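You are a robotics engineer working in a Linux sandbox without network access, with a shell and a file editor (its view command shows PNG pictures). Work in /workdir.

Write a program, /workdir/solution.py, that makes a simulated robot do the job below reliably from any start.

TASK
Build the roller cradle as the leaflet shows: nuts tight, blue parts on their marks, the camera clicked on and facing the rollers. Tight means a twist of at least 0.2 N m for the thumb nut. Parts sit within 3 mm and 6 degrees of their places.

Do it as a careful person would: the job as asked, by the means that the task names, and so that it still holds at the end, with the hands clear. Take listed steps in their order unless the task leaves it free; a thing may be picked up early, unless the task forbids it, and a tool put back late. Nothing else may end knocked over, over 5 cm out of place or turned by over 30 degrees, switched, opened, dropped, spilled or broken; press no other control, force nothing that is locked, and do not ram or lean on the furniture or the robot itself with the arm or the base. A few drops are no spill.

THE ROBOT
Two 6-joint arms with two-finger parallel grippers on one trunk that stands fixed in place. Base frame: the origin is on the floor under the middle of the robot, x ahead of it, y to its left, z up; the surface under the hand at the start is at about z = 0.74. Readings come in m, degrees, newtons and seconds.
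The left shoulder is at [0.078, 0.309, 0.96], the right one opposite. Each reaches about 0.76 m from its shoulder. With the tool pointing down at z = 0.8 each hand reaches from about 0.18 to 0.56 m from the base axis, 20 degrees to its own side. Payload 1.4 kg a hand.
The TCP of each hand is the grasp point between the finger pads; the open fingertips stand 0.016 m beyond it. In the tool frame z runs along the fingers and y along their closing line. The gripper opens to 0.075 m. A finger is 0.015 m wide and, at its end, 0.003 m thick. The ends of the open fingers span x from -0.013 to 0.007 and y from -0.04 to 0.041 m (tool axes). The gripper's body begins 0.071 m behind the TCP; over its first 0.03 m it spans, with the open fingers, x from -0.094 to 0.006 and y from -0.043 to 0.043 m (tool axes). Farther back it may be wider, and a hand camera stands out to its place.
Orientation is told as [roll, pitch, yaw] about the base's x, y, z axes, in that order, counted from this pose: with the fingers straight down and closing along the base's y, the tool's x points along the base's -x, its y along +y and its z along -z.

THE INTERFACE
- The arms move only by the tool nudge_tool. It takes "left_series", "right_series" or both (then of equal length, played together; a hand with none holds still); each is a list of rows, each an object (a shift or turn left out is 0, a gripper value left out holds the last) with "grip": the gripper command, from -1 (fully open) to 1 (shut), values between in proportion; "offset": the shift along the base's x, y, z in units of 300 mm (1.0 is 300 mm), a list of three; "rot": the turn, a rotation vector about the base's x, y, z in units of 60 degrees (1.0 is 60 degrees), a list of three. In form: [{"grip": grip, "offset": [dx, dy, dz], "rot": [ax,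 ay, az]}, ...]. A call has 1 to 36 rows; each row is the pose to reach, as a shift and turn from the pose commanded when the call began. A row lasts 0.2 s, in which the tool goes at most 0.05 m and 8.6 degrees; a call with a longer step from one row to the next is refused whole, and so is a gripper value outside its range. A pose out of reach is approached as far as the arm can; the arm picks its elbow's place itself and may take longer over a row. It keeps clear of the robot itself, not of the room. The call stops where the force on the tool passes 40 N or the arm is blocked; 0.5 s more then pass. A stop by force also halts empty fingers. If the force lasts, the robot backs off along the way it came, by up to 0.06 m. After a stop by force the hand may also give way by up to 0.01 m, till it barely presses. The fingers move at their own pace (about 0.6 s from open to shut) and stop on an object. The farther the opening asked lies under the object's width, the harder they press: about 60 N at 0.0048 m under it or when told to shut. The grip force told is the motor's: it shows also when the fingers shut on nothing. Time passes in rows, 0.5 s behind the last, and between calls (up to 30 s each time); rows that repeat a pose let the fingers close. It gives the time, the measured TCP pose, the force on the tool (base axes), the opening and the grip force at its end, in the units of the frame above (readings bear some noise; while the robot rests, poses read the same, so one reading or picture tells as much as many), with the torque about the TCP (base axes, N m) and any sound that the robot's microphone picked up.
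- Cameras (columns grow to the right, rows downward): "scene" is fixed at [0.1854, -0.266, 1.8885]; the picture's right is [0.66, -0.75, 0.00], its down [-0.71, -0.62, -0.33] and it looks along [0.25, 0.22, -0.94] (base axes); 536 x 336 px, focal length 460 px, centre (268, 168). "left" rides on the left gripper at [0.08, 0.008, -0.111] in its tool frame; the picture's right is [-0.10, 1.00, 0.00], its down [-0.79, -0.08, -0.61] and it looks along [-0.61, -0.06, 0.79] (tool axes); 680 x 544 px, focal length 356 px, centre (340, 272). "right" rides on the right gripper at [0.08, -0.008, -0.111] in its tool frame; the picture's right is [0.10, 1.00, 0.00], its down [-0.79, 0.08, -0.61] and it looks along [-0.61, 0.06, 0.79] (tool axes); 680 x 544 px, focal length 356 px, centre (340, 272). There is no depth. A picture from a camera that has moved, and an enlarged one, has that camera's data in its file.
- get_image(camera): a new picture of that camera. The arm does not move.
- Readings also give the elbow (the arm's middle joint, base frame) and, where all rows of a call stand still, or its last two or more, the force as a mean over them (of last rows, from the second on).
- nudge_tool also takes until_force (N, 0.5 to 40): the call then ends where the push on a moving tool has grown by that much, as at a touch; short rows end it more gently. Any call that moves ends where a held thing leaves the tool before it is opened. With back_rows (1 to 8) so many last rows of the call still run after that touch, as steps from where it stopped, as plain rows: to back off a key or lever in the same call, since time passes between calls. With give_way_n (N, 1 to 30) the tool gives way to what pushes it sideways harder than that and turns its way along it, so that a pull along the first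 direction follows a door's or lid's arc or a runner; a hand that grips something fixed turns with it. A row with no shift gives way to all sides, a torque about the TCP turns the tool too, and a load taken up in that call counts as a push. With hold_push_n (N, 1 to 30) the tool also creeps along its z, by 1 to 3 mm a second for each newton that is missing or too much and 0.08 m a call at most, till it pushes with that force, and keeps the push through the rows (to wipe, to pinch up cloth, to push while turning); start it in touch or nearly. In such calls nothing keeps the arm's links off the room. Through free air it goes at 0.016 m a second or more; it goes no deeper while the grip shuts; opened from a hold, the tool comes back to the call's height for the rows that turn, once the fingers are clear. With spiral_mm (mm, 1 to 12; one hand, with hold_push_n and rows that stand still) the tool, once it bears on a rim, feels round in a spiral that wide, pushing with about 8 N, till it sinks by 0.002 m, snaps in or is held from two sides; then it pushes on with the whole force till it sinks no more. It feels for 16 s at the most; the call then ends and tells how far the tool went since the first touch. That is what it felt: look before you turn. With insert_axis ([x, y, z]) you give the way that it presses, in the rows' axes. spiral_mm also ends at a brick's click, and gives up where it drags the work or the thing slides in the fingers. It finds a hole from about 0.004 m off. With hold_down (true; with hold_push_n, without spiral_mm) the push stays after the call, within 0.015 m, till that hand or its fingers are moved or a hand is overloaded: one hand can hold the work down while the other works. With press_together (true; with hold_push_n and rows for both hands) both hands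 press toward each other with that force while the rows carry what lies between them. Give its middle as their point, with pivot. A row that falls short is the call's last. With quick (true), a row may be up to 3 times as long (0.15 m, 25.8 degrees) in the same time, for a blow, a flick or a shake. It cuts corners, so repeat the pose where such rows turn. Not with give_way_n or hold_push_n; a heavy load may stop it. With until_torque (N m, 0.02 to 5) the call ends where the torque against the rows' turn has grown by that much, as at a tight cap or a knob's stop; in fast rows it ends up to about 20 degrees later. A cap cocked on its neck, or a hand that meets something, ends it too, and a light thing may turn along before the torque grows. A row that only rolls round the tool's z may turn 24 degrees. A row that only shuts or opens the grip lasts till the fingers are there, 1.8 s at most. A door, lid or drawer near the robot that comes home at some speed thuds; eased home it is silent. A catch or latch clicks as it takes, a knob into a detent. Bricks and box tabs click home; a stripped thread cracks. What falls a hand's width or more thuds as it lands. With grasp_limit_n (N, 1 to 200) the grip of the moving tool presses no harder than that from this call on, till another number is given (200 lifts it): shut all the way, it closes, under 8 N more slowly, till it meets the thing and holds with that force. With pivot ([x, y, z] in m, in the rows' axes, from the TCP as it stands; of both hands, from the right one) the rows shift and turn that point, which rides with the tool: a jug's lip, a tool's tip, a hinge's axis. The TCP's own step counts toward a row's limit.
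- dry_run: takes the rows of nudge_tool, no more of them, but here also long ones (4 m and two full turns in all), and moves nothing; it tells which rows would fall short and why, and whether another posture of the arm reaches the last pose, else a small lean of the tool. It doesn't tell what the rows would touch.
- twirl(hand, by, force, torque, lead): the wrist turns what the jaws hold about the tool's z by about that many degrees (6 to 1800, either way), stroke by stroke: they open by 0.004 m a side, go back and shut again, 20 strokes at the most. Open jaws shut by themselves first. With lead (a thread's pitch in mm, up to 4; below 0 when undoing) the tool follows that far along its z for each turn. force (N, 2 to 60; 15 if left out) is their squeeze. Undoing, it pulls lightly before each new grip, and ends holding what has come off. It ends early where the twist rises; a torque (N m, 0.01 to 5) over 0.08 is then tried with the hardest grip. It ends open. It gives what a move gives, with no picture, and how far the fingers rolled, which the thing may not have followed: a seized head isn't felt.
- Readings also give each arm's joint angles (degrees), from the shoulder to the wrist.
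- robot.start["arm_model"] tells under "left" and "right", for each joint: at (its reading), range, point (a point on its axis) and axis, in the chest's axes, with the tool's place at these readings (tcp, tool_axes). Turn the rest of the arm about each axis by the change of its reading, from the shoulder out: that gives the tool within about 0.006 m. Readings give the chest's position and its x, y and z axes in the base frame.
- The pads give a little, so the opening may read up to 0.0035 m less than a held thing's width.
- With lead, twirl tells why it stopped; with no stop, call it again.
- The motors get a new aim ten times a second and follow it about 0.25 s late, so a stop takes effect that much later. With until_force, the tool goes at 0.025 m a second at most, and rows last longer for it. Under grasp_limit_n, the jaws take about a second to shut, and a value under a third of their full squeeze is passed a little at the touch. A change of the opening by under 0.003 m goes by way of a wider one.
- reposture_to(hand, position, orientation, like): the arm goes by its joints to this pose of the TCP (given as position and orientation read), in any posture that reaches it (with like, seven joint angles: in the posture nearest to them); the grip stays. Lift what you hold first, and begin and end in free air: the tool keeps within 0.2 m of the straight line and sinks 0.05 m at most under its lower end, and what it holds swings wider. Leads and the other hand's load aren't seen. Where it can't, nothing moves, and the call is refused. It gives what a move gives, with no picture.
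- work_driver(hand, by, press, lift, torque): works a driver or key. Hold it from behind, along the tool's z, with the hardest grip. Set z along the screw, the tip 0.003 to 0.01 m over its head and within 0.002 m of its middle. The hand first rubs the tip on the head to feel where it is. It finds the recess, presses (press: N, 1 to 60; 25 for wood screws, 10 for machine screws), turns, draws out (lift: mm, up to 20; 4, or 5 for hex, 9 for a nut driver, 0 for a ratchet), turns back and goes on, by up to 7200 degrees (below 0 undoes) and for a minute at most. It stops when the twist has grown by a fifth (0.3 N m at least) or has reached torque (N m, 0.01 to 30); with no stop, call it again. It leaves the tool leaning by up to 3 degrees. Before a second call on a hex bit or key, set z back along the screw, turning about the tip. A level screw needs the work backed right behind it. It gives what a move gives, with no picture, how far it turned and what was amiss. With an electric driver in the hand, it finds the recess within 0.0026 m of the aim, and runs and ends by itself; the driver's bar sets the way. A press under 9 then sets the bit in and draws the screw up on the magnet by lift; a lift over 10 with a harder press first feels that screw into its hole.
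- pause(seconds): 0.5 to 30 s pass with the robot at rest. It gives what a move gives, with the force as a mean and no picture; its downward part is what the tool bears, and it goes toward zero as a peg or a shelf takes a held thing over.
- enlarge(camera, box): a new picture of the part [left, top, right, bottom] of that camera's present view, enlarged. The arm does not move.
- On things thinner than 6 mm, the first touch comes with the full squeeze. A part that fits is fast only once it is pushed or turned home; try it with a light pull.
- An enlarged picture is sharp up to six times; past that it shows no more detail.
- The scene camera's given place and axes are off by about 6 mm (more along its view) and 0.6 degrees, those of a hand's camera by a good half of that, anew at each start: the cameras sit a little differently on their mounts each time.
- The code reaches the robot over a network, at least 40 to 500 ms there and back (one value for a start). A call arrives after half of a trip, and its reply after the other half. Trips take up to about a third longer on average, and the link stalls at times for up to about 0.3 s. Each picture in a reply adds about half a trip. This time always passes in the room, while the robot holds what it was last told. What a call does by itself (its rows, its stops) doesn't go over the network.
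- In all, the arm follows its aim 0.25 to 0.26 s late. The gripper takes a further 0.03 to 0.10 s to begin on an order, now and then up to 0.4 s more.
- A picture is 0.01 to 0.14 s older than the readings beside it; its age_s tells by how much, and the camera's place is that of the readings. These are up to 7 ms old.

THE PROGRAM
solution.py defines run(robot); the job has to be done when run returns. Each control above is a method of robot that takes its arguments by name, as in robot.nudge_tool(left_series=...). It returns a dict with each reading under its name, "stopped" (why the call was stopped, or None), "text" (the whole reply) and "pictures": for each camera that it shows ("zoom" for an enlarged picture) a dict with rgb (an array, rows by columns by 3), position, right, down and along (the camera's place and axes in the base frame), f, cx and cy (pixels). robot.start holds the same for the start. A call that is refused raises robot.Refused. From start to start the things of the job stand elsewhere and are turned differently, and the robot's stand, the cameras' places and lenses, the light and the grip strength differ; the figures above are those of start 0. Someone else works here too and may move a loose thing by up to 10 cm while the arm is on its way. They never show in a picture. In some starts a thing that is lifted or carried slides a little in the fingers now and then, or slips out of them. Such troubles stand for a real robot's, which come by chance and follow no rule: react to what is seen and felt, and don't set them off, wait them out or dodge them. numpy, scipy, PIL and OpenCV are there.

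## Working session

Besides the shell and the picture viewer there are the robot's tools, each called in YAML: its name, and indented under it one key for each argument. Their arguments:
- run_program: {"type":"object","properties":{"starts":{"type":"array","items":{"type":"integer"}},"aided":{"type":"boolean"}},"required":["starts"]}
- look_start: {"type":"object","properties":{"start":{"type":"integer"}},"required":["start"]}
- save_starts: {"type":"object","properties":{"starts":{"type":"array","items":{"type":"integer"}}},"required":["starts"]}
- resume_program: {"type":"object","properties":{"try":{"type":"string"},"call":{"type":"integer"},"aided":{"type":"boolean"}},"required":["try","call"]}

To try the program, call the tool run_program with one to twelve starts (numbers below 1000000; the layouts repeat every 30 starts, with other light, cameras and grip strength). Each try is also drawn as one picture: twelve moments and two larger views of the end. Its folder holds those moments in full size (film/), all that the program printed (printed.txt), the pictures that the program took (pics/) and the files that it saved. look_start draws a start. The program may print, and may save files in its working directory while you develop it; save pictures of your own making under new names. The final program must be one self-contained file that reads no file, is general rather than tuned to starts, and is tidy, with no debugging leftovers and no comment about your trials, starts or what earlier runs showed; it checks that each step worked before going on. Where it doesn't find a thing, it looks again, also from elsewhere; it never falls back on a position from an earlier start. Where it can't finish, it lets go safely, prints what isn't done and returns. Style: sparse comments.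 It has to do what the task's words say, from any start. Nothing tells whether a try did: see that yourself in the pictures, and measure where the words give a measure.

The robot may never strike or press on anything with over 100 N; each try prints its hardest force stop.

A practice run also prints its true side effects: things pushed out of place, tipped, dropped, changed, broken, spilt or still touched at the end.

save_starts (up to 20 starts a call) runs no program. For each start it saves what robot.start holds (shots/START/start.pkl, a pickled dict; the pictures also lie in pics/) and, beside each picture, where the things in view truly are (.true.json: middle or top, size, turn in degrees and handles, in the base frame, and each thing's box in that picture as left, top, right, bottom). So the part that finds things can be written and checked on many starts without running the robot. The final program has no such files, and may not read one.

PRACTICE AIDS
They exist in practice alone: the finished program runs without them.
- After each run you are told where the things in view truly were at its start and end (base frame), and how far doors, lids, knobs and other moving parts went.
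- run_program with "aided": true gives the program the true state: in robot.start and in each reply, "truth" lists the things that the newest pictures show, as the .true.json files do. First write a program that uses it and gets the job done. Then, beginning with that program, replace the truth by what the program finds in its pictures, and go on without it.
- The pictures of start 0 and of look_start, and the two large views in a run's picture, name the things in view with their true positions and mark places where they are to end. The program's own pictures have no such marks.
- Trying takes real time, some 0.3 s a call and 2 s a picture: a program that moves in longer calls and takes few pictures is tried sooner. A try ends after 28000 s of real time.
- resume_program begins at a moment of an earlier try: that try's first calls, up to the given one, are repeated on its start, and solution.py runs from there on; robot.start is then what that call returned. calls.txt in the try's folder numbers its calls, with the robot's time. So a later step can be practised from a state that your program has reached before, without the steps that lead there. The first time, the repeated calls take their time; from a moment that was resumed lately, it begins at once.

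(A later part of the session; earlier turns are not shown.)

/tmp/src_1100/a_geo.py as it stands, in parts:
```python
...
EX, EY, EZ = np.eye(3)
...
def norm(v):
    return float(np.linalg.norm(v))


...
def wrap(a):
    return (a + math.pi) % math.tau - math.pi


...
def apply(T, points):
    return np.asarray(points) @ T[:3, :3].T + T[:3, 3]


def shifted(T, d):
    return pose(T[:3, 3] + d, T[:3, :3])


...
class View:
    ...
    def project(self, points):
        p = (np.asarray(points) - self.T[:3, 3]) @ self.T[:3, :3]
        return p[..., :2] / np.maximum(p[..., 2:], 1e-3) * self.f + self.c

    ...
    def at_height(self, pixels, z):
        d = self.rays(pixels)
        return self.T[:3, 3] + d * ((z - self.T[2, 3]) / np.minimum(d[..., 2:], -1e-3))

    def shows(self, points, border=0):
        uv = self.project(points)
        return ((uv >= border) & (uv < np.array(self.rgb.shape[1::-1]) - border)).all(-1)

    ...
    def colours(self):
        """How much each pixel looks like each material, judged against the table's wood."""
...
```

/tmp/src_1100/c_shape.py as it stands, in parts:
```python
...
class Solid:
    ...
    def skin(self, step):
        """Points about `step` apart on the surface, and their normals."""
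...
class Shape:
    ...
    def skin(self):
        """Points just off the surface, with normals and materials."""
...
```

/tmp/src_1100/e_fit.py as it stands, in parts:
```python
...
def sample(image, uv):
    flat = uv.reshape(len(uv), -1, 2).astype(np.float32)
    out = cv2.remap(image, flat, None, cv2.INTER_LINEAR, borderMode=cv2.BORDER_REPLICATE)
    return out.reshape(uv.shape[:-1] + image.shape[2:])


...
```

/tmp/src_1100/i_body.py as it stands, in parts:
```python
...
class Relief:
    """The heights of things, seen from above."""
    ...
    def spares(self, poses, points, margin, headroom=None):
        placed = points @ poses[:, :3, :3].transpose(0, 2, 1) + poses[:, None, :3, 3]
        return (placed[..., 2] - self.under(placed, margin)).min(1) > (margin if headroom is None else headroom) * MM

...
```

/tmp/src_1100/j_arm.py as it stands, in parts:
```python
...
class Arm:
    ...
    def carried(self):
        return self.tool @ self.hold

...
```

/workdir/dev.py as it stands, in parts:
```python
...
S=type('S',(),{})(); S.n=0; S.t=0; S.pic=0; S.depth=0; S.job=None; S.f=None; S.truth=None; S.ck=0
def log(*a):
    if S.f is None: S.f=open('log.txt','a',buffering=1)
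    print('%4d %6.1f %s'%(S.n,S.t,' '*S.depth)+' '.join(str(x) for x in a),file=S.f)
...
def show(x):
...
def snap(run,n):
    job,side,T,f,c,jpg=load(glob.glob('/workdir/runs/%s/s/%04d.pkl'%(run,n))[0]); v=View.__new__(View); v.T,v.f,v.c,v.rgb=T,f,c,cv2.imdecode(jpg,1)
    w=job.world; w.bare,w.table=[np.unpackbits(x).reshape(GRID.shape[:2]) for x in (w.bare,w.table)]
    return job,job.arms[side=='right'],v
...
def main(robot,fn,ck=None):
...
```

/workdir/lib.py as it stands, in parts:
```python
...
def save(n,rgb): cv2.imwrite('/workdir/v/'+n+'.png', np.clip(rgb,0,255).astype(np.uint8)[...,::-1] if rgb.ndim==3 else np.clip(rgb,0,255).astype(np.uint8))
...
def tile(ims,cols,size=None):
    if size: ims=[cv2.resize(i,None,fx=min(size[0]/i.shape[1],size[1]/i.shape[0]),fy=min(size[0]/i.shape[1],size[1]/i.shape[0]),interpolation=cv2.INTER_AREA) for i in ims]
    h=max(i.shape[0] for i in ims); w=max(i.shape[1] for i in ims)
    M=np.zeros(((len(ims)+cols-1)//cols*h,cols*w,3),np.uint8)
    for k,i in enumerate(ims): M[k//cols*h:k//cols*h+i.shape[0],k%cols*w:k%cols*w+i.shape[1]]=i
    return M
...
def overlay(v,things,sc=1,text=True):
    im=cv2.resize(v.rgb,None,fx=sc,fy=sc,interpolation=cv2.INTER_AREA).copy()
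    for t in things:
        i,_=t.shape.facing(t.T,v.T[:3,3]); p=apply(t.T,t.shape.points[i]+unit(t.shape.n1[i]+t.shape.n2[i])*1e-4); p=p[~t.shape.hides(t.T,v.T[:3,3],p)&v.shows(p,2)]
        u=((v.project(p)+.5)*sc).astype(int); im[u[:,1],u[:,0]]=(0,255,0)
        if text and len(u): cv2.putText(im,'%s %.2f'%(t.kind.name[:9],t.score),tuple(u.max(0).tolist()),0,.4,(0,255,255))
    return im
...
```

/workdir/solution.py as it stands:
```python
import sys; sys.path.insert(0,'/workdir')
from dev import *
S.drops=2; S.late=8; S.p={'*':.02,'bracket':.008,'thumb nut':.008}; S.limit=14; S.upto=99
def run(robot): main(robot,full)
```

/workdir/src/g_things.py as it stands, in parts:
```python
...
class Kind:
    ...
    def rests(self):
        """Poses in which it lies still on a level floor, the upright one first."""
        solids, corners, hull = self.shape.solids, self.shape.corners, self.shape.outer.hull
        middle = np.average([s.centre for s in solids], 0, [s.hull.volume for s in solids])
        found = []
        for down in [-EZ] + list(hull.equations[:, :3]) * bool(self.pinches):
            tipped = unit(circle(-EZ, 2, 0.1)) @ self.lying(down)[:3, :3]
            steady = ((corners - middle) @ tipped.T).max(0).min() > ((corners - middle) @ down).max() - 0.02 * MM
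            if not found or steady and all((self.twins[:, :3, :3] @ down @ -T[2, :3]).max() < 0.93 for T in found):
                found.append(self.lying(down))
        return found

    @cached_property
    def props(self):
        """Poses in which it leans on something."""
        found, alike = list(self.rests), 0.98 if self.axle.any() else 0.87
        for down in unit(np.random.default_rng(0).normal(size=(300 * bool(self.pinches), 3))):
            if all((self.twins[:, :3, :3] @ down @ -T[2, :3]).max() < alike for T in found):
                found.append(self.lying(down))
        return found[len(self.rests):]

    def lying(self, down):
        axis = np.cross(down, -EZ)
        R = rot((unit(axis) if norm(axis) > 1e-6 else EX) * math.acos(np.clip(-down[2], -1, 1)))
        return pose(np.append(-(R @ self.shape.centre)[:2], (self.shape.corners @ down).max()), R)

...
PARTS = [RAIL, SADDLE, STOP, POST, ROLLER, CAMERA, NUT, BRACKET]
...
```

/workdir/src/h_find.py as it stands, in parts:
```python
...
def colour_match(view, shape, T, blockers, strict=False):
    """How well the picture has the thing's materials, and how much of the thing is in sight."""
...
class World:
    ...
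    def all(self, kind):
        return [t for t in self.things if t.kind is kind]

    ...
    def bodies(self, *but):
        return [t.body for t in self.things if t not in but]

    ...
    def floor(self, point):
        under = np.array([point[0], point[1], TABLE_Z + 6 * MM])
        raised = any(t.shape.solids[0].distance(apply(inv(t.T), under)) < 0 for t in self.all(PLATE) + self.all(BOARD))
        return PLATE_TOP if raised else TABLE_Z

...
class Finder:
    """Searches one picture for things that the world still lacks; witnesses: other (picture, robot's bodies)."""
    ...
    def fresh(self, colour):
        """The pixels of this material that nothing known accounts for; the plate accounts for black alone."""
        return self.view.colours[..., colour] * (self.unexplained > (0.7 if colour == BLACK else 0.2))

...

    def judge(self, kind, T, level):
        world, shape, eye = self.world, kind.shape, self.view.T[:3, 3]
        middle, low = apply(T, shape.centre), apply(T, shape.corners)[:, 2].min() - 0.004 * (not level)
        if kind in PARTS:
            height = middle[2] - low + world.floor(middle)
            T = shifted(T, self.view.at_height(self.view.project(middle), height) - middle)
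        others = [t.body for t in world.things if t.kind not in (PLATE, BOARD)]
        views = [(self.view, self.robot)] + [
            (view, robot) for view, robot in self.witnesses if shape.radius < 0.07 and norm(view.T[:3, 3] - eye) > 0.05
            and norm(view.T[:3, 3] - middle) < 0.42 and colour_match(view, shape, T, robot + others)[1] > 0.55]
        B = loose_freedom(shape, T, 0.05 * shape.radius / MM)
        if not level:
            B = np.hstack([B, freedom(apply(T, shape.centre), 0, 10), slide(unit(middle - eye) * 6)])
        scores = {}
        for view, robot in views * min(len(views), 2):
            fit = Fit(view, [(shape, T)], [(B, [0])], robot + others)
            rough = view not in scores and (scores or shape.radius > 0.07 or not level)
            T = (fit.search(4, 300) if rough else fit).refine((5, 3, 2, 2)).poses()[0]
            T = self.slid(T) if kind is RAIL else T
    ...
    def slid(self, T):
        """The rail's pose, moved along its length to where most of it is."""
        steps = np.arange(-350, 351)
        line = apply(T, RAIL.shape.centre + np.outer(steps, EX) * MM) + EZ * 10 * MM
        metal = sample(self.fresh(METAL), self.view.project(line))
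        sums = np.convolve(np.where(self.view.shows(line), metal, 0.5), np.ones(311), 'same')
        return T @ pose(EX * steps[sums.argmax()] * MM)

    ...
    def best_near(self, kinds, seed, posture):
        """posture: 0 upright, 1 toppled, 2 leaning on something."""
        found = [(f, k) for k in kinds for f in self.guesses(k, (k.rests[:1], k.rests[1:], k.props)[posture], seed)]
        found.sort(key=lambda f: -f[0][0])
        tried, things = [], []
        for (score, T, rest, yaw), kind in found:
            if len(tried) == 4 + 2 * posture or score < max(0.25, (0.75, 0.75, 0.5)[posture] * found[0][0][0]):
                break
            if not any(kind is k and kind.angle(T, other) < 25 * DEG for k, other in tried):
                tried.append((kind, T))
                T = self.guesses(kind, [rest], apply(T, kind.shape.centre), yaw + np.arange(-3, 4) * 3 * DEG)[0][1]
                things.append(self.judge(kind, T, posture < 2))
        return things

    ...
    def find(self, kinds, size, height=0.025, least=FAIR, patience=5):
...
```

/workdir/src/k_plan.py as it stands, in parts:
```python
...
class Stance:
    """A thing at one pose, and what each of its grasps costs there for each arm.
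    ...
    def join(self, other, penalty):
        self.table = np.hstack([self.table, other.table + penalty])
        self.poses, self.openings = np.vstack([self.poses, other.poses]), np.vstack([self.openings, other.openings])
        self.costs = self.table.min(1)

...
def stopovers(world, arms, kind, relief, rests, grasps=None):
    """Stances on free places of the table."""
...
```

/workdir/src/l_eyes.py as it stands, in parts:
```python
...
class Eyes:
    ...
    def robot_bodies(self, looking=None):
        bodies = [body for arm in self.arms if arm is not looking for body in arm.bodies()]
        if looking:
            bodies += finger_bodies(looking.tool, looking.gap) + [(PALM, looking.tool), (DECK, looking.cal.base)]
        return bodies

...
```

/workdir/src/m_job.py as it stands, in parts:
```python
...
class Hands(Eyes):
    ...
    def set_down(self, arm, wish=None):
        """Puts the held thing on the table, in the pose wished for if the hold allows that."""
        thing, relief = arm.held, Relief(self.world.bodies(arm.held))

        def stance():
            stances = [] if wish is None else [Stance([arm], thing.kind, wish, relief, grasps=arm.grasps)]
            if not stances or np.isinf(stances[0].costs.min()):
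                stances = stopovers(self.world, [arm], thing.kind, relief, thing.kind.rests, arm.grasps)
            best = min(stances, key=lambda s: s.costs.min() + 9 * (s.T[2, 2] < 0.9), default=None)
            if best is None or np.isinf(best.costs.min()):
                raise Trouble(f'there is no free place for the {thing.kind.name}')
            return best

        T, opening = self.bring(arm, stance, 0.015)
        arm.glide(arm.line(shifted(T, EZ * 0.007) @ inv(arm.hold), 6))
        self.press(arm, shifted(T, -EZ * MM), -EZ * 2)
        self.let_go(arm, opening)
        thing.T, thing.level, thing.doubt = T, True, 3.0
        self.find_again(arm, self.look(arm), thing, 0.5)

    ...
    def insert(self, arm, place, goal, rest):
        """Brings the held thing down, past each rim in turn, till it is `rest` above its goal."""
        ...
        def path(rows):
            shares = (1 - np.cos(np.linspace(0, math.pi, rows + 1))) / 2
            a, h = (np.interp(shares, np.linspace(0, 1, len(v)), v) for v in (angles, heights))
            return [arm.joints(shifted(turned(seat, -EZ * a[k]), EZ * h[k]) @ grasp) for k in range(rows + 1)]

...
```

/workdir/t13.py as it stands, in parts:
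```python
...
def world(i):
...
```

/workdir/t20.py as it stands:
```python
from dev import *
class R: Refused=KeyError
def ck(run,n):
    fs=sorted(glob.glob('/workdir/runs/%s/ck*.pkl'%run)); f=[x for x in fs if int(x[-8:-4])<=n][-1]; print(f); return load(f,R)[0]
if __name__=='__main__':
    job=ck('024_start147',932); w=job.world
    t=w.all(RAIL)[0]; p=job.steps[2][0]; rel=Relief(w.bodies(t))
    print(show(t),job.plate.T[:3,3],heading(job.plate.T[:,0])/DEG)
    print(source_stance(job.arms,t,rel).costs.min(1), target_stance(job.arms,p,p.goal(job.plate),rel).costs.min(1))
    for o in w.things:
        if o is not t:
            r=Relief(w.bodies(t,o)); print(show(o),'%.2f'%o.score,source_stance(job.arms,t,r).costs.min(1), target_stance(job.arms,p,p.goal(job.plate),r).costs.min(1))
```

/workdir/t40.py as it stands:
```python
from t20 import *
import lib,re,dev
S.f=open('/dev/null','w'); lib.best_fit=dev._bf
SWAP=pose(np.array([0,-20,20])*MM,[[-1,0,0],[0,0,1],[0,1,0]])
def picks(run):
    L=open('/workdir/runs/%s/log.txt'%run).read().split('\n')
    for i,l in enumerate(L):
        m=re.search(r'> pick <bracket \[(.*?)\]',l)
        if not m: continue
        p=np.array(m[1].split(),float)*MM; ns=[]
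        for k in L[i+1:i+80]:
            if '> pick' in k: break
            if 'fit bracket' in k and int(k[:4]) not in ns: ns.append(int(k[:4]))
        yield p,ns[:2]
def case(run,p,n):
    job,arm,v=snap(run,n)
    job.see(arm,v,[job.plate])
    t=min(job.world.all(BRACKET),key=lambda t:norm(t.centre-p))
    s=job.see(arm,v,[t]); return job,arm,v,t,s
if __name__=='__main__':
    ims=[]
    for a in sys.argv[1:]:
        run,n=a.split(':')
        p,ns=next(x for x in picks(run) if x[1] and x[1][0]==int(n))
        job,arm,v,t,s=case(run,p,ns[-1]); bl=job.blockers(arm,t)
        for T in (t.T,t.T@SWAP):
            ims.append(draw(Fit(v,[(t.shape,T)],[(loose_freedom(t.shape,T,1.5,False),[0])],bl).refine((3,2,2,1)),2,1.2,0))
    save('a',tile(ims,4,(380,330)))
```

```bash
cd /workdir; sed -n 25,30p src/a_geo.py; grep -c 'wrap(' dev.py; python3 - <<'E'
import re,glob,collections
n=0
for f in sorted(glob.glob('runs/03[0-6]*/log.txt')):
    by=collections.OrderedDict(); held=False
    for l in open(f):
        l=re.sub(' +',' ',l)
        if '> seat' in l or '> set_down' in l: held=True
        if '> let_go' in l or 'TROUBLE' in l: held=False
        m=re.match(r' *(\d+) \S+ fit (\w+) sup (\S+) seen (\d+) d (\[.*\])',l)
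        if m and held and m[2]!='plate': by.setdefault((m[1],m[2]),[]).append((float(m[3]),int(m[4]),m[5]))
    for k,v in by.items():
        if len(v)>2 and k[1] not in('saddle','post','stop'):
            old=max(range(len(v)),key=lambda i:v[i][0]-.02*i); most=max(x[1] for x in v)+1
            new=max(range(len(v)),key=lambda i:v[i][0]*(v[i][1]/most)**.25-.02*i); n+=1
            if (old or new) and '036_start221' not in f: print(f[5:17],k,v[0][:2],old,v[old],new)
print(n)
E
```

```text
def wrap(a):
    return (a + math.pi) % math.tau - math.pi


0
030_start182 ('472', 'bracket') (0.67, 98) 1 (0.74, 101, '[-2.2 -1.3 -0.6 1.6 -3.3 0.6]') 1
030_start187 ('334', 'bracket') (0.66, 158) 2 (0.71, 158, '[0.2 -0.1 8.0 0.1 -0.1 0.2]') 2
030_start187 ('657', 'bracket') (0.63, 160) 2 (0.69, 160, '[0.4 0.2 7.4 -0.2 -1.5 -0.3]') 2
030_start187 ('705', 'bracket') (0.63, 160) 1 (0.66, 160, '[0.2 0.0 -0.4 0.2 -0.9 0.1]') 1
032_start202 ('484', 'bracket') (0.7, 102) 1 (0.73, 102, '[0.6 -5.0 -2.7 2.8 -0.5 0.3]') 1
032_start206 ('267', 'bracket') (0.53, 158) 1 (0.79, 148, '[-0.2 0.3 -14.1 1.0 0.0 0.2]') 1
034_start215 ('153', 'bracket') (0.42, 131) 2 (0.84, 125, '[1.9 0.1 -8.4 -0.0 -20.4 -0.6]') 2
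036_start223 ('333', 'bracket') (0.4, 91) 2 (0.88, 100, '[0.1 19.0 12.2 36.0 0.4 0.1]') 2
207
```

```bash
cd /workdir; ./edit <<'E'
sub('src/a_geo.py',"""def wrap(a):
    return (a + math.pi) % math.tau - math.pi


""","")
sub('src/m_job.py',("""        thing, relief = arm.held, Relief(self.world.bodies(arm.held))

        def stance():
            stances = [] if wish""","            best = min(stances"),
"""        thing, kind, relief = arm.held, arm.held.kind, Relief(self.world.bodies(arm.held))

        def stance():
            stances = [] if wish is None else [Stance([arm], kind, wish, relief, grasps=arm.grasps)]
            for rests in (kind.rests, [shifted(kind.lying(-arm.carried[2, :3]), EZ * 0.006)]):
                if all(np.isinf(s.costs.min()) for s in stances):
                    stances = stopovers(self.world, [arm], kind, relief, rests, arm.grasps)
""","there is no free place for the {thing.kind.name}","there is no free place for the {kind.name}")
E
./lg.sh 036_start228 843 856 | cut -c1-150 | grep -v 'fit [bspcen]' | head -40; ls runs/036_start228/s | awk '$1>="0846" && $1<="0860"' | tr '\n' ' '; ./lg.sh 036_start230 847 876 | cut -c1-150 | grep -v 'fit [bspcen]\|roller\|rack' | head -50
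```

```text
 845 1598.0 fit rail sup 0.91 seen 107 d [-0.0 -0.0 0.5 -0.8 -0.1 -0.1] x2 0
 846 1599.8 INJECT rail [477 -145 806]
 849 1602.6 . repos r 0 [499.0 -146.6 825.6] F [-1 0 -0] Tz -0.01 gap 0.0 44N 
 849 1602.6 TROUBLE injected
 849 1602.6 PRINT Trying again: injected.
 849 1602.6 > recover
 850 1604.7 > inspect
 850 1604.7 > hunt
 850 1604.7 > scan_at 0.26
 852 1609.3 < scan_at cpu 3
 852 1609.3 > scan_at 0.26
 854 1614.8 < scan_at cpu 13
 854 1614.8 > scan_at 0.26
 856 1630.7 fit roller sup 0.89 seen 35 d [1.1 -1.6 -0.0 0.0 0.0 -1.4] x2 0
 856 1630.7 fit roller sup 0.94 seen 35 d [-0.2 -1.5 0.2 0.0 0.0 0.2] x2 0
 856 1630.7 < scan_at cpu 7
 856 1630.7 > scan_at 0.26
0852.pkl 0854.pkl 0856.pkl 0858.pkl  848 1747.3 fit rail sup 0.78 seen 86 d [0.1 0.0 0.0 0.1 -0.5 -0.0] x2 0
 849 1749.1 INJECT rail [557 6 808]
 852 1751.9 . repos l 0 [550.8 22.8 827.9] F [-0 0 -1] Tz 0.00 gap 0.0 42N 
 852 1751.9 TROUBLE injected
 852 1751.9 PRINT Trying again: injected.
 852 1751.9 > recover
 853 1753.8 > inspect
 853 1753.8 > hunt
 853 1753.8 > scan_at 0.26
 855 1758.9 < scan_at cpu 6
 855 1758.9 > scan_at 0.26
 857 1766.4 > scan_at 0.26
 859 1774.1 . repos r 0 [97.9 -521.8 1029.9] F [-1 -1 0] Tz 0.02 gap 39.1 0N 
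 861 1779.6 fit rail sup 0.83 seen 183 d [-0.1 0.0 -0.6 0.1 -0.3 0.2] x2 1
 861 1779.6 < hunt cpu 7
 861 1779.6 > search
 861 1779.6 < recover cpu 7
 861 1779.6 > advance <at rail [0 0]>
 861 1779.6 < choose <rail [558 24 761]> 
 861 1779.6 < plan_carry <carry right 6.0 w20 o36 lean 45 to [558 8 752]> 
 861 1779.6 > pick <rail [558 24 761]> <carry right 6.0 w20 o36 lean 45 to [558 8 752]>
 863 1785.1 fit rail sup 0.92 seen 105 d [-0.5 -3.2 -1.0 -0.4 -0.1 -0.0] x2 4
 864 1786.6 settle 0 [2.0 -1.9 -2.0 -0.1 0.1 -0.3] -> [2.0 -1.9 -2.0 -0.1 0.1 -0.3] 
 866 1787.9 fit rail sup 0.79 seen 109 d [-0.1 -1.6 -0.6 -0.1 -0.4 -0.0] x2 2
 869 1791.3 settle 3 [1.3 -4.2 -4.3 0.3 -0.1 -0.3] -> [-0.1 -0.7 -0.4 0.2 0.1 -0.1] 
 872 1793.9 fit rail sup 0.72 seen 88 d [0.2 -0.4 0.5 0.2 -0.7 -0.1] x2 1
 872 1793.9 > seat right <at rail [0 0]>
 872 1793.9 > bring right 0.052
 872 1793.9 TROUBLE no free way for the hand
 872 1793.9 PRINT Trying again: no free way for the hand.
 872 1793.9 > recover
 873 1796.3 > set_down right
 873 1796.3 > bring right 0.015
 875 1800.7 fit rail sup 0.81 seen 87 d [0.0 -0.3 0.1 -0.1 -0.6 0.1] x2 0
```

```bash
cd /workdir; cat > t55.py <<'E'
from t40 import *
run='036_start228'; vs={}; ims=[]
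for n in (852,854,856,858):
    job,arm,v=snap(run,n); job.see(arm,v,[job.plate]); vs[n]=(v,job.robot_bodies(arm)); print(n,f1(v.T[:3,3]/MM,0)); ims.append(overlay(v,[],1))
save('a',tile(ims,2,(600,480)))
E
cd /tmp/w; python3 /workdir/t55.py
```

```text
852 [368 -187 983]
854 [358 -120 971]
856 [386 -256 994]
858 [326 -180 997]
```

View /workdir/v/a.png

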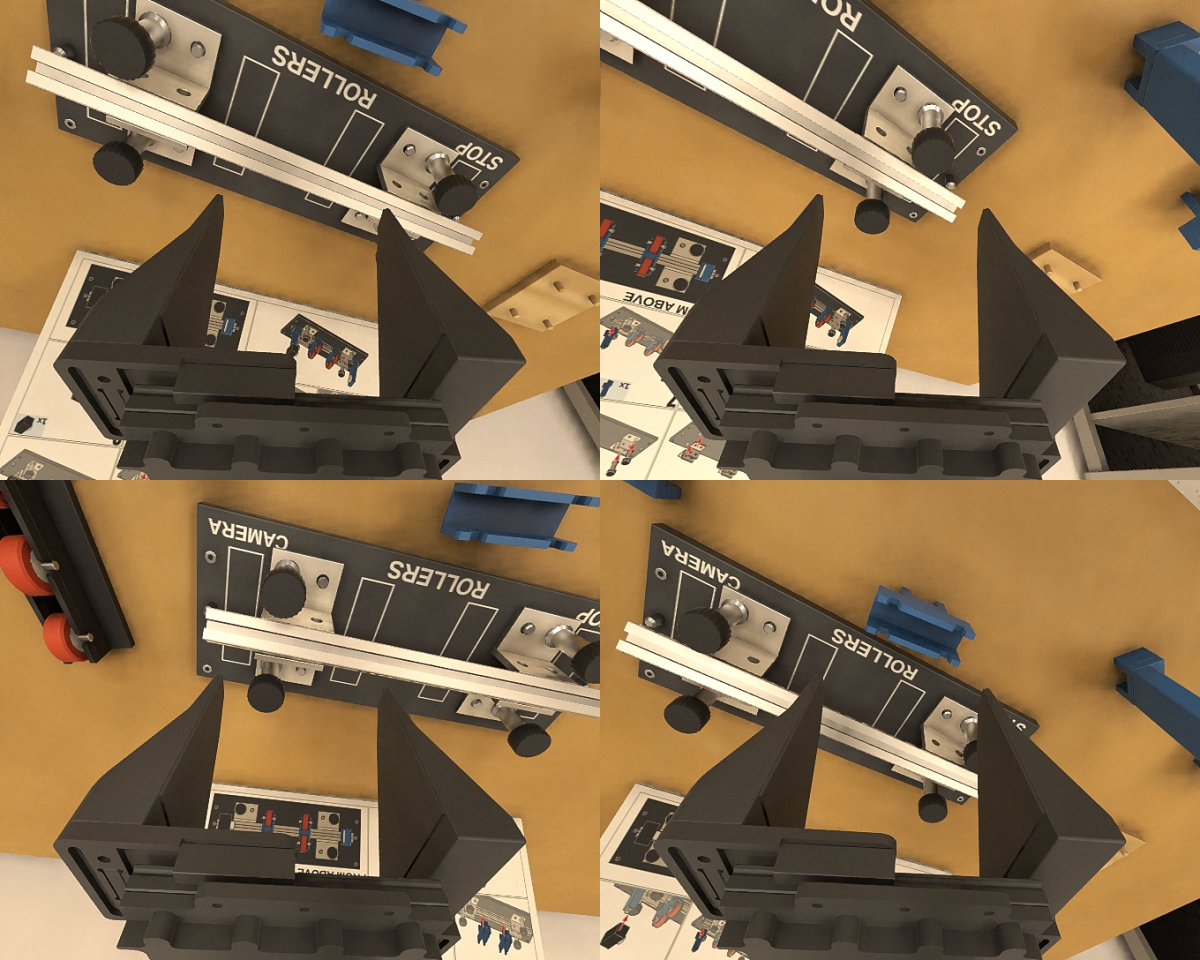

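```bash
cd /workdir; ./edit <<'E'
sub('src/h_find.py',("    def judge(self, kind, T, level):","        others = [t.body for t in world.things"),
"""    def landings(self, kind, T, level):
        \"\"\"The pose moved along the line of sight onto the floor and, if it leans, onto what stands there.\"\"\"
        view, shape = self.view, kind.shape
        middle, low = apply(T, shape.centre), apply(T, shape.corners)[:, 2].min() - 0.004 * (not level)
        heights = middle[2] - low + self.world.floor(middle) + np.arange(1 if level else 27) * 3 * MM
        poses = np.array([shifted(T, view.at_height(view.project(middle), h) - middle) for h in heights])
        if level:
            return poses if kind in PARTS else [T]
        clear = Relief(self.world.bodies()).spares(poses, shape.skin[0], 0, -6).argmax()
        return poses[[0, clear] if clear > 3 else [0]]

    def judge(self, kind, T, level):
        world, shape, eye, middle = self.world, kind.shape, self.view.T[:3, 3], apply(T, kind.shape.centre)
""",
"""            (view, robot) for view, robot in self.witnesses if shape.radius < 0.07 and norm(view.T[:3, 3] - eye) > 0.05
            and norm(view.T[:3, 3] - middle) < 0.42 and colour_match(view, shape, T, robot + others)[1] > 0.55]""",
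"""            (view, robot) for view, robot in self.witnesses
            if (shape.radius < 0.07 or not level) and norm(view.T[:3, 3] - eye) > 0.05
            and norm(view.T[:3, 3] - middle) < 0.42 and colour_match(view, shape, T, robot + others)[1] > 0.55]""",
"things.append(self.judge(kind, T, posture < 2))","things += [self.judge(kind, T, posture < 2) for T in self.landings(kind, T, posture < 2)]")
E
cat >> t55.py <<'E'
print([f1(T[2,:3],2) for T in RAIL.props])
w=job.world; ims=[]
_j=Finder.judge
def jj(s,kind,T,level):
    t=_j(s,kind,T,level); print('     ',level,f1(apply(T,kind.shape.centre)/MM,0),f1(T[2,:3],2),'->',show(t),f1(t.T[2,:3],2),'%.2f'%t.score); return t
Finder.judge=jj
for n,wit in ((854,(852,)),(856,(852,854)),(858,(852,854,856))):
    w.things=[t for t in w.things if t.kind is not RAIL]; t0=time.time()
    f=Finder(w,*vs[n],[vs[k] for k in wit]); f.find([RAIL],.02,.02,.62,2); print(n,[show(t) for t in w.all(RAIL)],time.time()-t0)
E
cd /tmp/w; python3 /workdir/t55.py | cut -c1-130 | head -70
```

```text
852 [368 -187 983]
854 [358 -120 971]
856 [386 -256 994]
858 [326 -180 997]
['[-0.16 0.82 -0.55]', '[-0.74 -0.54 0.40]', '[-0.46 0.28 -0.84]']
      True [496 -115 762] [0.00 0.00 1.00] -> <rail [512 -325 761]> [0.00 -0.02 1.00] -0.20
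      True [377 -117 895] [1.00 0.00 0.00] -> <rail [377 -117 748]> [1.00 0.00 0.00] -0.16
      False [477 -130 795] [-0.16 0.82 -0.55] -> <rail [480 -244 789]> [-0.04 0.86 -0.52] 0.41
      False [459 -128 822] [-0.16 0.82 -0.55] -> <rail [489 -366 790]> [0.01 0.85 -0.53] -0.18
      False [478 -102 795] [-0.16 0.82 -0.55] -> <rail [486 -240 785]> [-0.06 0.99 -0.09] 0.22
      False [557 89 868] [-0.74 -0.54 0.40] -> <rail [437 -36 1067]> [-0.75 -0.64 0.14] 0.00
      False [466 -191 839] [-0.46 0.28 -0.84] -> <rail [516 -314 773]> [-0.43 0.66 -0.61] 0.00
      False [451 -181 857] [-0.46 0.28 -0.84] -> <rail [483 -334 809]> [-0.20 0.47 -0.86] 0.00
      False [447 -79 839] [-0.46 0.28 -0.84] -> <rail [276 -617 1140]> [-0.48 0.51 -0.71] 0.00
      False [421 -122 880] [-0.74 -0.54 0.40] -> <rail [599 -337 592]> [-0.73 -0.46 0.51] 0.00
      False [428 -167 880] [-0.74 -0.54 0.40] -> <rail [86 313 1380]> [-0.65 -0.68 0.34] 0.00
      False [405 -63 868] [-0.74 -0.54 0.40] -> <rail [287 -167 1070]> [-0.78 -0.52 0.35] 0.00
      False [391 -80 898] [-0.74 -0.54 0.40] -> <rail [483 18 761]> [-0.70 -0.18 0.69] 0.00
      True [616 -368 750] [0.00 0.00 1.00] -> <rail [576 -313 750]> [0.00 0.00 1.00] 0.00
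      True [499 -127 762] [0.00 0.00 1.00] -> <rail [512 -325 761]> [-0.00 -0.02 1.00] -0.20
      False [528 -266 795] [-0.16 0.82 -0.55] -> <rail [528 -365 802]> [0.11 0.77 -0.63] 0.00
      False [502 -244 822] [-0.16 0.82 -0.55] -> <rail [469 -239 808]> [0.17 0.84 -0.51] 0.31
      False [462 -180 839] [-0.46 0.28 -0.84] -> <rail [527 -292 759]> [-0.55 0.56 -0.62] 0.00
      False [434 -163 875] [-0.46 0.28 -0.84] -> <rail [463 -250 851]> [-0.12 0.47 -0.87] 0.00
      False [494 -174 795] [-0.16 0.82 -0.55] -> <rail [480 -244 789]> [0.03 0.54 -0.84] 0.40
      False [459 -160 840] [-0.16 0.82 -0.55] -> <rail [461 -131 820]> [-0.26 0.68 -0.68] 0.00
      False [424 -112 880] [-0.74 -0.54 0.40] -> <rail [310 -187 1069]> [-0.79 -0.53 0.30] 0.00
      False [407 -114 904] [-0.74 -0.54 0.40] -> <rail [320 -202 1060]> [-0.76 -0.62 0.19] 0.00
      False [421 -153 880] [-0.74 -0.54 0.40] -> <rail [147 -46 1249]> [-0.77 -0.33 0.54] 0.00
      False [466 -155 839] [-0.46 0.28 -0.84] -> <rail [307 -884 1070]> [-0.31 0.15 -0.94] 0.00
      False [449 -149 860] [-0.46 0.28 -0.84] -> <rail [208 -786 1241]> [-0.49 0.52 -0.70] 0.00
      False [949 -263 827] [-0.46 0.28 -0.84] -> <rail [1073 -383 917]> [-0.46 0.28 -0.84] 0.00
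      False [1143 -412 783] [-0.16 0.82 -0.55] -> <rail [1262 -563 814]> [-0.16 0.82 -0.55] 0.00
854 [] 7.669745922088623
      True [488 -144 762] [0.00 0.00 1.00] -> <rail [498 49 763]> [0.00 0.01 1.00] -0.20
      False [478 -149 795] [-0.16 0.82 -0.55] -> <rail [478 -63 789]> [-0.00 0.86 -0.50] 0.79
      False [472 -155 807] [-0.16 0.82 -0.55] -> <rail [478 -62 789]> [0.00 0.86 -0.51] 0.79
      False [474 -101 795] [-0.16 0.82 -0.55] -> <rail [478 -63 789]> [-0.02 0.53 -0.85] 0.77
      False [468 -110 807] [-0.16 0.82 -0.55] -> <rail [478 -63 789]> [0.00 0.50 -0.86] 0.79
      False [451 -83 839] [-0.46 0.28 -0.84] -> <rail [502 134 773]> [-0.23 0.51 -0.83] 0.00
      False [433 -236 880] [-0.74 -0.54 0.40] -> <rail [360 -208 1005]> [-0.85 -0.10 0.52] 0.00
      False [457 -166 839] [-0.46 0.28 -0.84] -> <rail [452 -76 857]> [-0.30 0.09 -0.95] 0.00
      False [442 -177 880] [-0.74 -0.54 0.40] -> <rail [219 -632 1429]> [-0.73 -0.59 0.36] 0.00
      False [703 51 827] [-0.46 0.28 -0.84] -> <rail [480 -166 990]> [-0.46 0.01 -0.89] 0.00
      False [589 -59 887] [-0.46 0.28 -0.84] -> <rail [419 -138 1000]> [-0.49 0.14 -0.86] 0.00
      False [440 -226 880] [-0.74 -0.54 0.40] -> <rail [337 -247 1050]> [-0.86 -0.29 0.42] 0.00
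      False [429 -232 904] [-0.74 -0.54 0.40] -> <rail [334 -258 1039]> [-0.81 -0.12 0.57] 0.00
856 ['<rail [478 -62 789]>'] 3.9406118392944336
      True [500 -167 762] [0.00 0.00 1.00] -> <rail [517 -450 764]> [-0.00 -0.01 1.00] -0.20
      True [713 -281 750] [0.00 0.00 1.00] -> <rail [1028 -390 750]> [-0.00 -0.00 1.00] 0.00
      False [477 -193 795] [-0.16 0.82 -0.55] -> <rail [483 -420 786]> [-0.01 0.84 -0.54] -0.07
      False [476 -165 795] [-0.16 0.82 -0.55] -> <rail [481 -421 791]> [-0.05 0.57 -0.82] -0.12
      False [463 -166 813] [-0.16 0.82 -0.55] -> <rail [464 -412 792]> [0.02 0.66 -0.75] -0.16
      False [369 -238 868] [-0.74 -0.54 0.40] -> <rail [305 -166 1015]> [-0.83 -0.51 0.25] 0.00
      False [350 -212 925] [-0.74 -0.54 0.40] -> <rail [248 -140 1070]> [-0.75 -0.63 0.21] 0.00
      False [443 -203 839] [-0.46 0.28 -0.84] -> <rail [571 -383 661]> [-0.62 0.38 -0.69] 0.00
      False [417 -144 880] [-0.74 -0.54 0.40] -> <rail [10 -541 1513]> [-0.74 -0.53 0.41] 0.00
      False [407 -148 892] [-0.74 -0.54 0.40] -> <rail [256 -218 1097]> [-0.76 -0.60 0.27] 0.00
      False [973 -399 827] [-0.46 0.28 -0.84] -> <rail [818 -324 917]> [-0.46 0.28 -0.84] 0.00
      False [819 -369 783] [-0.16 0.82 -0.55] -> <rail [839 -425 763]> [-0.32 0.87 -0.38] 0.00
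      False [674 -302 827] [-0.46 0.28 -0.84] -> <rail [781 -465 831]> [-0.01 0.70 -0.71] 0.00
      True [500 -163 762] [0.00 0.00 1.00] -> <rail [517 -449 764]> [-0.00 -0.01 1.00] -0.20
      False [479 -151 795] [-0.16 0.82 -0.55] -> <rail [508 -417 741]> [0.22 0.61 -0.76] 0.00
      False [466 -154 813] [-0.16 0.82 -0.55] -> <rail [361 -1213 967]> [-0.15 0.85 -0.51] 0.00
      False [478 -181 795] [-0.16 0.82 -0.55] -> <rail [484 -420 786]> [0.00 0.84 -0.54] -0.11
      False [469 -181 807] [-0.16 0.82 -0.55] -> <rail [484 -420 787]> [0.00 0.84 -0.55] -0.07
      False [592 -303 868] [-0.74 -0.54 0.40] -> <rail [480 -235 1013]> [-0.74 -0.54 0.40] 0.00
      False [447 -137 839] [-0.46 0.28 -0.84] -> <rail [367 -364 936]> [-0.39 0.16 -0.91] 0.00
      False [431 -142 860] [-0.46 0.28 -0.84] -> <rail [42 -1184 1399]> [-0.44 0.56 -0.70] 0.00
      False [420 -248 868] [-0.74 -0.54 0.40] -> <rail [315 -245 1034]> [-0.82 -0.56 0.05] 0.00
```

```bash
cd /workdir; sed -n 1,40p src/e_fit.py; grep -n -B2 -A22 'def colours' src/a_geo.py; cat > t56.py <<'E'
from t40 import *
job,arm,v=snap('036_start228',852); job.see(arm,v,[job.plate]); f=Finder(job.world,v,job.robot_bodies(arm))
line=np.array([(.478,y,.799) for y in np.arange(-.4,.1,.012)]); uv=v.project(line)
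for c in (WOOD,PALE,BLACK,METAL): print(c,''.join(str(int(x*9.4)) for x in sample(v.colours[...,c],uv)))
print('u',''.join(str(int(x*9.4)) for x in sample(f.unexplained,uv))); print('s',''.join(str(int(x*9.4)) for x in v.shows(line)))
E
cd /tmp/w; python3 /workdir/t56.py
```

```text
# ---------------------------------------------------------------- fitting shapes to a picture

def cross_matrix(v):
    return np.array([[0, -v[2], v[1]], [v[2], 0, -v[0]], [-v[1], v[0], 0]])


def freedom(about, shift, turn, axes=None):
    """Likely motions (mm along and degrees about the axes) as columns of twists about the origin."""
    axes = np.eye(3) if axes is None else axes[:3, :3]
    B = np.block([[axes * shift * MM, cross_matrix(about) @ axes * turn * DEG], [np.zeros((3, 3)), axes * turn * DEG]])
    return B[:, np.abs(B).sum(0) > 0]


def slide(shift):
    return np.append(shift * MM, np.zeros(3))[:, None]


def twisted(T, twist, about):
    return shifted(turned(T, twist[3:], about), twist[:3] + np.cross(twist[3:], about))


def sample(image, uv):
    flat = uv.reshape(len(uv), -1, 2).astype(np.float32)
    out = cv2.remap(image, flat, None, cv2.INTER_LINEAR, borderMode=cv2.BORDER_REPLICATE)
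    return out.reshape(uv.shape[:-1] + image.shape[2:])


class Fit:
    """Moves shapes within their freedoms till their edges lie on those of the picture.

    bodies: (shape, pose); freedoms: (twists, indices of the bodies that they move); blockers only hide.
    """

    def __init__(self, view, bodies, freedoms, blockers):
        self.view, self.blockers = view, list(blockers)
        self.shapes, self.start = [b[0] for b in bodies], [b[1] for b in bodies]
        ends = np.cumsum([0] + [B.shape[1] for B, _ in freedoms])
        self.B = np.zeros((len(bodies), 6, ends[-1]))
116-
117-    @cached_property
118:    def colours(self):
119-        """How much each pixel looks like each material, judged against the table's wood."""
120-        r, g, b = np.log(cv2.GaussianBlur(self.rgb, (0, 0), 0.8).astype(np.float32) + 6).transpose(2, 0, 1)
121-        wood = (r - g > 0.08) & (r - g < 0.58) & (g - b > 0.4)
122-        r0, g0, b0 = [float(np.median(c[wood][::7])) for c in (r, g, b)] if wood.mean() > 0.01 else (5.1, 4.8, 4.1)
123-        grey, light = 1 - (r - b) / (r0 - b0), np.exp(r - r0)
124-        red, blue = ramp(r - g - r0 + g0, 0.25, 0.42), ramp(grey, 1.15, 1.4)
125-        black = ramp(light - 0.3 * ramp(grey, 0.2, 0.7), 0.36, 0.24) * (1 - blue) * (1 - red)
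126-        plain = (1 - blue) * (1 - red) * (1 - black)
127-        pale = plain * ramp(grey, 0.09, 0.17) * ramp(grey, 0.45, 0.35) * ramp(light, 0.7, 0.9)
128-        wood = plain * ramp(np.abs(grey), 0.2, 0.1) * ramp(np.abs(r - g - r0 + g0), 0.12, 0.06)
129-        return np.dstack([wood, pale, black, plain * ramp(grey, 0.2, 0.5), blue, red])
130-
131-    def cut(self, point, reach, size):
132-        """A square view of `size` pixels that reaches so far to each side of the point."""
133-        half = int(min(reach * self.f / max((point - self.T[:3, 3]) @ self.T[:3, 2], 0.05), 700)) + 2
134-        corner = np.round(self.project(point)).astype(int) - half
135-        columns, rows = (np.clip(c + np.arange(2 * half), 0, n - 1) for c, n in zip(corner, self.rgb.shape[1::-1]))
136-        part = copy.copy(self)
137-        for name in ('rgb', 'tones', 'colours'):
138-            layers = getattr(self, name)[rows][:, columns]
139-            setattr(part, name, np.dstack([cv2.resize(layers[..., k:k + 3], (size, size), interpolation=cv2.INTER_AREA)
140-                                           for k in range(0, layers.shape[2], 3)]))
0 999999999000000000000000000000000008999999
1 000000000000000000000000000000000001000000
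2 000000000000000000000000000090000000000000
3 000000000999999999999999999909999990000000
u 999999999444000014444444400000044999999999
s 000000009999999999999999999999999999999999
```

```bash
cd /workdir; ./edit <<'E'
sub('src/h_find.py',"""        metal = sample(self.fresh(METAL), self.view.project(line))
        sums = np.convolve(np.where(self.view.shows(line), metal, 0.5), np.ones(311), 'same')""",
"""        metal = sample(np.where(self.unexplained > 0.2, self.view.colours[..., METAL], 0.5), self.view.project(line))
        sums = np.convolve(np.where(self.view.shows(line), metal, 0.5), np.ones(311), 'same')""")
sub('src/g_things.py',"""                found.append(self.lying(down))
        return found

""","""                found.append(self.lying(down))
        return found[:1] + [T for T in found[1:] if self.low(T)]

""","""        return found[len(self.rests):]
""","""        return [T for T in found[len(self.rests):] if self.low(T)]

    def low(self, T):
        return apply(T, self.shape.centre)[2] < 0.07
""")
E
cd /tmp/w; python3 /workdir/t55.py | cut -c1-130 | head -40;  python3 -c "
import sys; sys.path.insert(0,'/workdir')
from dev import *
print([(k.name,len(k.rests),len(k.props)) for k in PARTS])"
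```

```text
852 [368 -187 983]
854 [358 -120 971]
856 [386 -256 994]
858 [326 -180 997]
['[-0.16 0.82 -0.55]']
      True [496 -115 762] [0.00 0.00 1.00] -> <rail [512 -325 761]> [0.00 -0.02 1.00] -0.20
      False [477 -130 795] [-0.16 0.82 -0.55] -> <rail [478 -140 790]> [-0.00 0.86 -0.51] 0.92
      False [459 -128 822] [-0.16 0.82 -0.55] -> <rail [489 -318 789]> [0.00 0.85 -0.53] -0.20
      False [478 -102 795] [-0.16 0.82 -0.55] -> <rail [489 -122 776]> [-0.06 0.99 -0.09] 0.48
854 ['<rail [478 -140 790]>'] 1.129018783569336
      True [488 -144 762] [0.00 0.00 1.00] -> <rail [498 49 763]> [0.00 0.01 1.00] -0.20
      False [475 -138 795] [-0.16 0.82 -0.55] -> <rail [479 -146 789]> [-0.00 0.87 -0.50] 0.90
      False [470 -145 807] [-0.16 0.82 -0.55] -> <rail [478 -145 790]> [0.00 0.86 -0.51] 0.87
      False [474 -101 795] [-0.16 0.82 -0.55] -> <rail [478 -146 790]> [-0.00 0.53 -0.85] 0.87
      False [468 -110 807] [-0.16 0.82 -0.55] -> <rail [479 -146 789]> [0.00 0.51 -0.86] 0.88
856 ['<rail [479 -146 789]>'] 1.537254810333252
      True [500 -167 762] [0.00 0.00 1.00] -> <rail [511 45 763]> [-0.00 -0.01 1.00] -0.15
      True [651 -282 750] [0.00 0.00 1.00] -> <rail [841 -324 750]> [0.00 -0.00 1.00] 0.00
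      False [477 -193 795] [-0.16 0.82 -0.55] -> <rail [479 -147 785]> [-0.01 0.85 -0.53] 0.82
      False [476 -165 795] [-0.16 0.82 -0.55] -> <rail [479 -147 785]> [-0.00 0.53 -0.85] 0.85
      False [463 -166 813] [-0.16 0.82 -0.55] -> <rail [481 -148 784]> [0.01 0.57 -0.82] 0.80
      False [681 -279 783] [-0.16 0.82 -0.55] -> <rail [41 -116 1156]> [-0.49 0.75 -0.45] 0.00
      False [592 -254 837] [-0.16 0.82 -0.55] -> <rail [469 -216 905]> [-0.46 0.58 -0.67] 0.00
      False [320 -296 783] [-0.16 0.82 -0.55] -> <rail [238 -300 793]> [0.17 0.81 -0.56] 0.00
      False [321 -288 798] [-0.16 0.82 -0.55] -> <rail [235 -296 806]> [0.14 0.91 -0.38] 0.00
      False [1031 -466 783] [-0.16 0.82 -0.55] -> <rail [1172 -597 814]> [-0.16 0.82 -0.55] 0.00
      False [390 -296 783] [-0.16 0.82 -0.55] -> <rail [232 -214 877]> [-0.49 0.81 -0.32] 0.00
      False [431 -168 795] [-0.16 0.82 -0.55] -> <rail [466 -171 796]> [-0.21 0.86 -0.47] 0.10
      False [417 -170 822] [-0.16 0.82 -0.55] -> <rail [447 -170 823]> [-0.30 0.86 -0.41] 0.00
      False [481 -147 795] [-0.16 0.82 -0.55] -> <rail [472 -139 782]> [-0.11 0.40 -0.91] 0.41
858 ['<rail [479 -147 785]>'] 2.7336819171905518
[('rail', 1, 1), ('saddle', 5, 10), ('end stop', 8, 20), ('camera post', 4, 10), ('roller', 3, 5), ('camera', 11, 15), ('thumb nut', 3, 8), ('bracket', 5, 24)]
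```

```bash
cd /workdir; cat > stubs.sh <<'E'
#!/bin/bash
# stubs.sh RUN:CALL:UPTO ...
python3 - "$@" <<'P'
import sys
d={a.split(':')[0].split('start')[1]:('%s/ck%04d.pkl'%(a.split(':')[0],int(a.split(':')[1])),int(a.split(':')[2])) for a in sys.argv[1:]}
open('/workdir/solution.py','w').write("import sys; sys.path.insert(0,'/workdir')\nfrom dev import *\nCK,S.upto=%r[os.getcwd().split('start')[-1]]\nS.limit=7\ndef run(robot): main(robot,full,CK)\n"%d)
P
E
chmod +x stubs.sh; ./stubs.sh 036_start221:881:9 036_start222:700:8 036_start225:400:6 036_start228:915:9; ls runs/036_start221/ck0881* runs/036_start222/ck0700* runs/036_start225/ck0400* runs/036_start228/ck0915*; python3 lint.py
```

```text
runs/036_start221/ck0881.pkl
runs/036_start222/ck0700.pkl
runs/036_start225/ck0400.pkl
runs/036_start228/ck0915.pkl
always given plan_carry place
always given plan_carry goal
always given send opening
unused ['run']
longest [119, 120, 120, 120, 120, 120, 120, 120, 120, 120, 120, 120] over120 0
```

resume_program:
  try: "036_start225"
  call: 400

```text
start 225: the program ran to its end; ended at 1179 s after 139 calls; force stops 0; side effects: none; picture: runs/037_start225/film.png
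truly, at the start (base frame, m): cradle bracket middle [0.385, 0.341, 0.76], turned -97.0 degrees; cradle bracket middle [0.529, 0.17, 0.76], turned -146.0 degrees; cradle bracket middle [0.618, -0.272, 0.76], turned -155.0 degrees; cradle bracket middle [0.496, -0.324, 0.76], turned -104.0 degrees; cradle rail middle [0.628, -0.019, 0.75], turned -86.0 degrees; roller saddle middle [0.526, 0.432, 0.767], turned -169.0 degrees; roller middle [0.446, -0.441, 0.77], turned -85.0 degrees; roller middle [0.496, -0.437, 0.77], turned -85.0 degrees; roller saddle middle [0.685, 0.302, 0.767], turned -36.0 degrees; roller middle [0.546, -0.432, 0.77], turned -85.0 degrees; roller middle [0.595, -0.428, 0.77], turned -85.0 degrees; end stop middle [0.408, 0.256, 0.79], turned -110.0 degrees; camera post middle [0.317, -0.32, 0.788], turned 36.0 degrees; thumb nut middle [0.454, 0.304, 0.766], turned -93.0 degrees; thumb nut middle [0.423, 0.101, 0.766], turned -33.0 degrees; thumb nut middle [0.622, 0.221, 0.766], turned -138.0 degrees
truly, at the end (base frame, m): cradle bracket middle [0.531, 0.045, 0.772], turned -90.0 degrees; cradle bracket middle [0.469, 0.045, 0.772], turned 90.0 degrees; cradle bracket middle [0.53, -0.145, 0.772], turned -90.0 degrees; cradle bracket middle [0.469, -0.145, 0.772], turned 90.0 degrees; cradle rail middle [0.628, -0.019, 0.75], turned -86.0 degrees; roller saddle middle [0.526, 0.432, 0.767], turned -169.0 degrees; roller middle [0.446, -0.441, 0.77], turned -85.0 degrees; roller middle [0.496, -0.437, 0.77], turned -85.0 degrees; roller saddle middle [0.685, 0.302, 0.767], turned -36.0 degrees; roller middle [0.546, -0.432, 0.77], turned -85.0 degrees; roller middle [0.595, -0.428, 0.77], turned -85.0 degrees; end stop middle [0.408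, 0.256, 0.79], turned -110.0 degrees; thumb nut middle [0.454, 0.304, 0.766], turned -93.0 degrees; thumb nut middle [0.423, 0.101, 0.766], turned -33.0 degrees; thumb nut middle [0.536, 0.058, 0.783], turned -119.0 degrees; thumb nut middle [0.536, -0.158, 0.783], turned 145.0 degrees
dev.Enough
[] calls 539 pics 19 t 1178 real 447 cpu 21 MB 354
```

resume_program:
  try: "036_start222"
  call: 700

```text
start 222: the program ran to its end; ended at 1712 s after 159 calls; force stops 0; side effects: none; picture: runs/038_start222/film.png
truly, at the start (base frame, m): cradle bracket middle [0.493, 0.485, 0.76], turned -9.0 degrees; cradle bracket middle [0.672, 0.1, 0.76], turned -8.0 degrees; cradle bracket middle [0.429, -0.206, 0.76], turned -168.0 degrees; cradle bracket middle [0.53, -0.202, 0.76], turned 166.0 degrees; cradle rail middle [0.409, 0.005, 0.75], turned 82.0 degrees; roller saddle middle [0.38, 0.452, 0.767], turned 152.0 degrees; roller middle [0.432, -0.323, 0.77], turned -120.0 degrees; roller middle [0.476, -0.348, 0.77], turned -120.0 degrees; roller saddle middle [0.667, 0.251, 0.767], turned 93.0 degrees; roller middle [0.519, -0.372, 0.77], turned -120.0 degrees; roller middle [0.563, -0.397, 0.77], turned -120.0 degrees; end stop middle [0.377, 0.258, 0.79], turned -30.0 degrees; camera post middle [0.344, 0.074, 0.788], turned -153.0 degrees; thumb nut middle [0.386, 0.337, 0.766], turned 161.0 degrees; thumb nut middle [0.738, 0.392, 0.766], turned 64.0 degrees; thumb nut middle [0.564, 0.306, 0.766], turned -74.0 degrees
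truly, at the end (base frame, m): cradle bracket middle [0.581, 0.145, 0.772], turned -90.0 degrees; cradle bracket middle [0.52, 0.145, 0.772], turned 90.0 degrees; cradle bracket middle [0.58, -0.045, 0.772], turned -90.0 degrees; cradle bracket middle [0.519, -0.045, 0.772], turned 90.0 degrees; cradle rail middle [0.409, 0.005, 0.75], turned 82.0 degrees; roller saddle middle [0.38, 0.452, 0.767], turned 152.0 degrees; roller middle [0.432, -0.323, 0.77], turned -120.0 degrees; roller middle [0.476, -0.348, 0.77], turned -120.0 degrees; roller saddle middle [0.667, 0.251, 0.767], turned 93.0 degrees; roller middle [0.519, -0.372, 0.77], turned -120.0 degrees; roller middle [0.563, -0.397, 0.77], turned -120.0 degrees; end stop middle [0.377, 0.258, 0.79], turned -30.0 degrees; camera post middle [0.344, 0.074, 0.788], turned -153.0 degrees; thumb nut middle [0.514, 0.158, 0.783], turned 129.0 degrees; thumb nut middle [0.586, -0.058, 0.783], turned 54.0 degrees; thumb nut middle [0.586, 0.158, 0.783], turned -111.0 degrees
dev.Enough
['704 the thumb nut is not where it was'] calls 859 pics 21 t 1712 real 315 cpu 21 MB 370
```

resume_program:
  try: "036_start228"
  call: 915

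```text
start 228: the program ran to its end; ended at 2260 s after 152 calls; force stops 0; side effects: none; picture: runs/039_start228/film.png
truly, at the start (base frame, m): cradle bracket middle [0.63, 0.069, 0.76], turned -15.0 degrees; cradle bracket middle [0.525, 0.36, 0.76], turned -86.0 degrees; cradle bracket middle [0.632, -0.329, 0.76], turned -86.0 degrees; cradle bracket middle [0.754, -0.429, 0.76], turned -139.0 degrees; cradle rail middle [0.276, -0.103, 0.75], turned -95.0 degrees; roller saddle middle [0.401, -0.136, 0.767], turned 7.0 degrees; roller middle [0.394, -0.448, 0.77], turned -76.0 degrees; roller middle [0.443, -0.436, 0.77], turned -76.0 degrees; roller saddle middle [0.373, 0.215, 0.767], turned -74.0 degrees; roller middle [0.491, -0.423, 0.77], turned -76.0 degrees; roller middle [0.539, -0.411, 0.77], turned -76.0 degrees; end stop middle [0.354, 0.056, 0.79], turned 144.0 degrees; camera post middle [0.397, -0.324, 0.788], turned 88.0 degrees; thumb nut middle [0.58, 0.31, 0.766], turned 76.0 degrees; thumb nut middle [0.395, 0.065, 0.766], turned 107.0 degrees; thumb nut middle [0.348, -0.016, 0.766], turned 103.0 degrees
truly, at the end (base frame, m): cradle bracket middle [0.531, -0.055, 0.772], turned -90.0 degrees; cradle bracket middle [0.47, -0.055, 0.772], turned 89.0 degrees; cradle bracket middle [0.531, -0.245, 0.772], turned -89.0 degrees; cradle bracket middle [0.469, -0.245, 0.772], turned 90.0 degrees; cradle rail middle [0.501, -0.15, 0.762], turned -90.0 degrees; roller saddle middle [0.401, -0.136, 0.767], turned 7.0 degrees; roller saddle middle [0.373, 0.215, 0.767], turned -74.0 degrees; roller middle [0.539, -0.411, 0.77], turned -76.0 degrees; end stop middle [0.354, 0.056, 0.79], turned 144.0 degrees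; camera post middle [0.397, -0.324, 0.788], turned 88.0 degrees; thumb nut middle [0.464, -0.042, 0.783], turned -57.0 degrees; thumb nut middle [0.536, -0.258, 0.783], turned 59.0 degrees; thumb nut middle [0.536, -0.042, 0.783], turned 66.0 degrees; thumb nut middle [0.464, -0.258, 0.783], turned -94.0 degrees; camera middle [0.326, -0.541, 0.755], turned 176.0 degrees; roller holder middle [0.467, -0.429, 0.757], turned -76.0 degrees
dev.Enough
['915 no loose rail is found', '977 no loose rail is found'] calls 1067 pics 65 t 2260 real 519 cpu 196 MB 405
```

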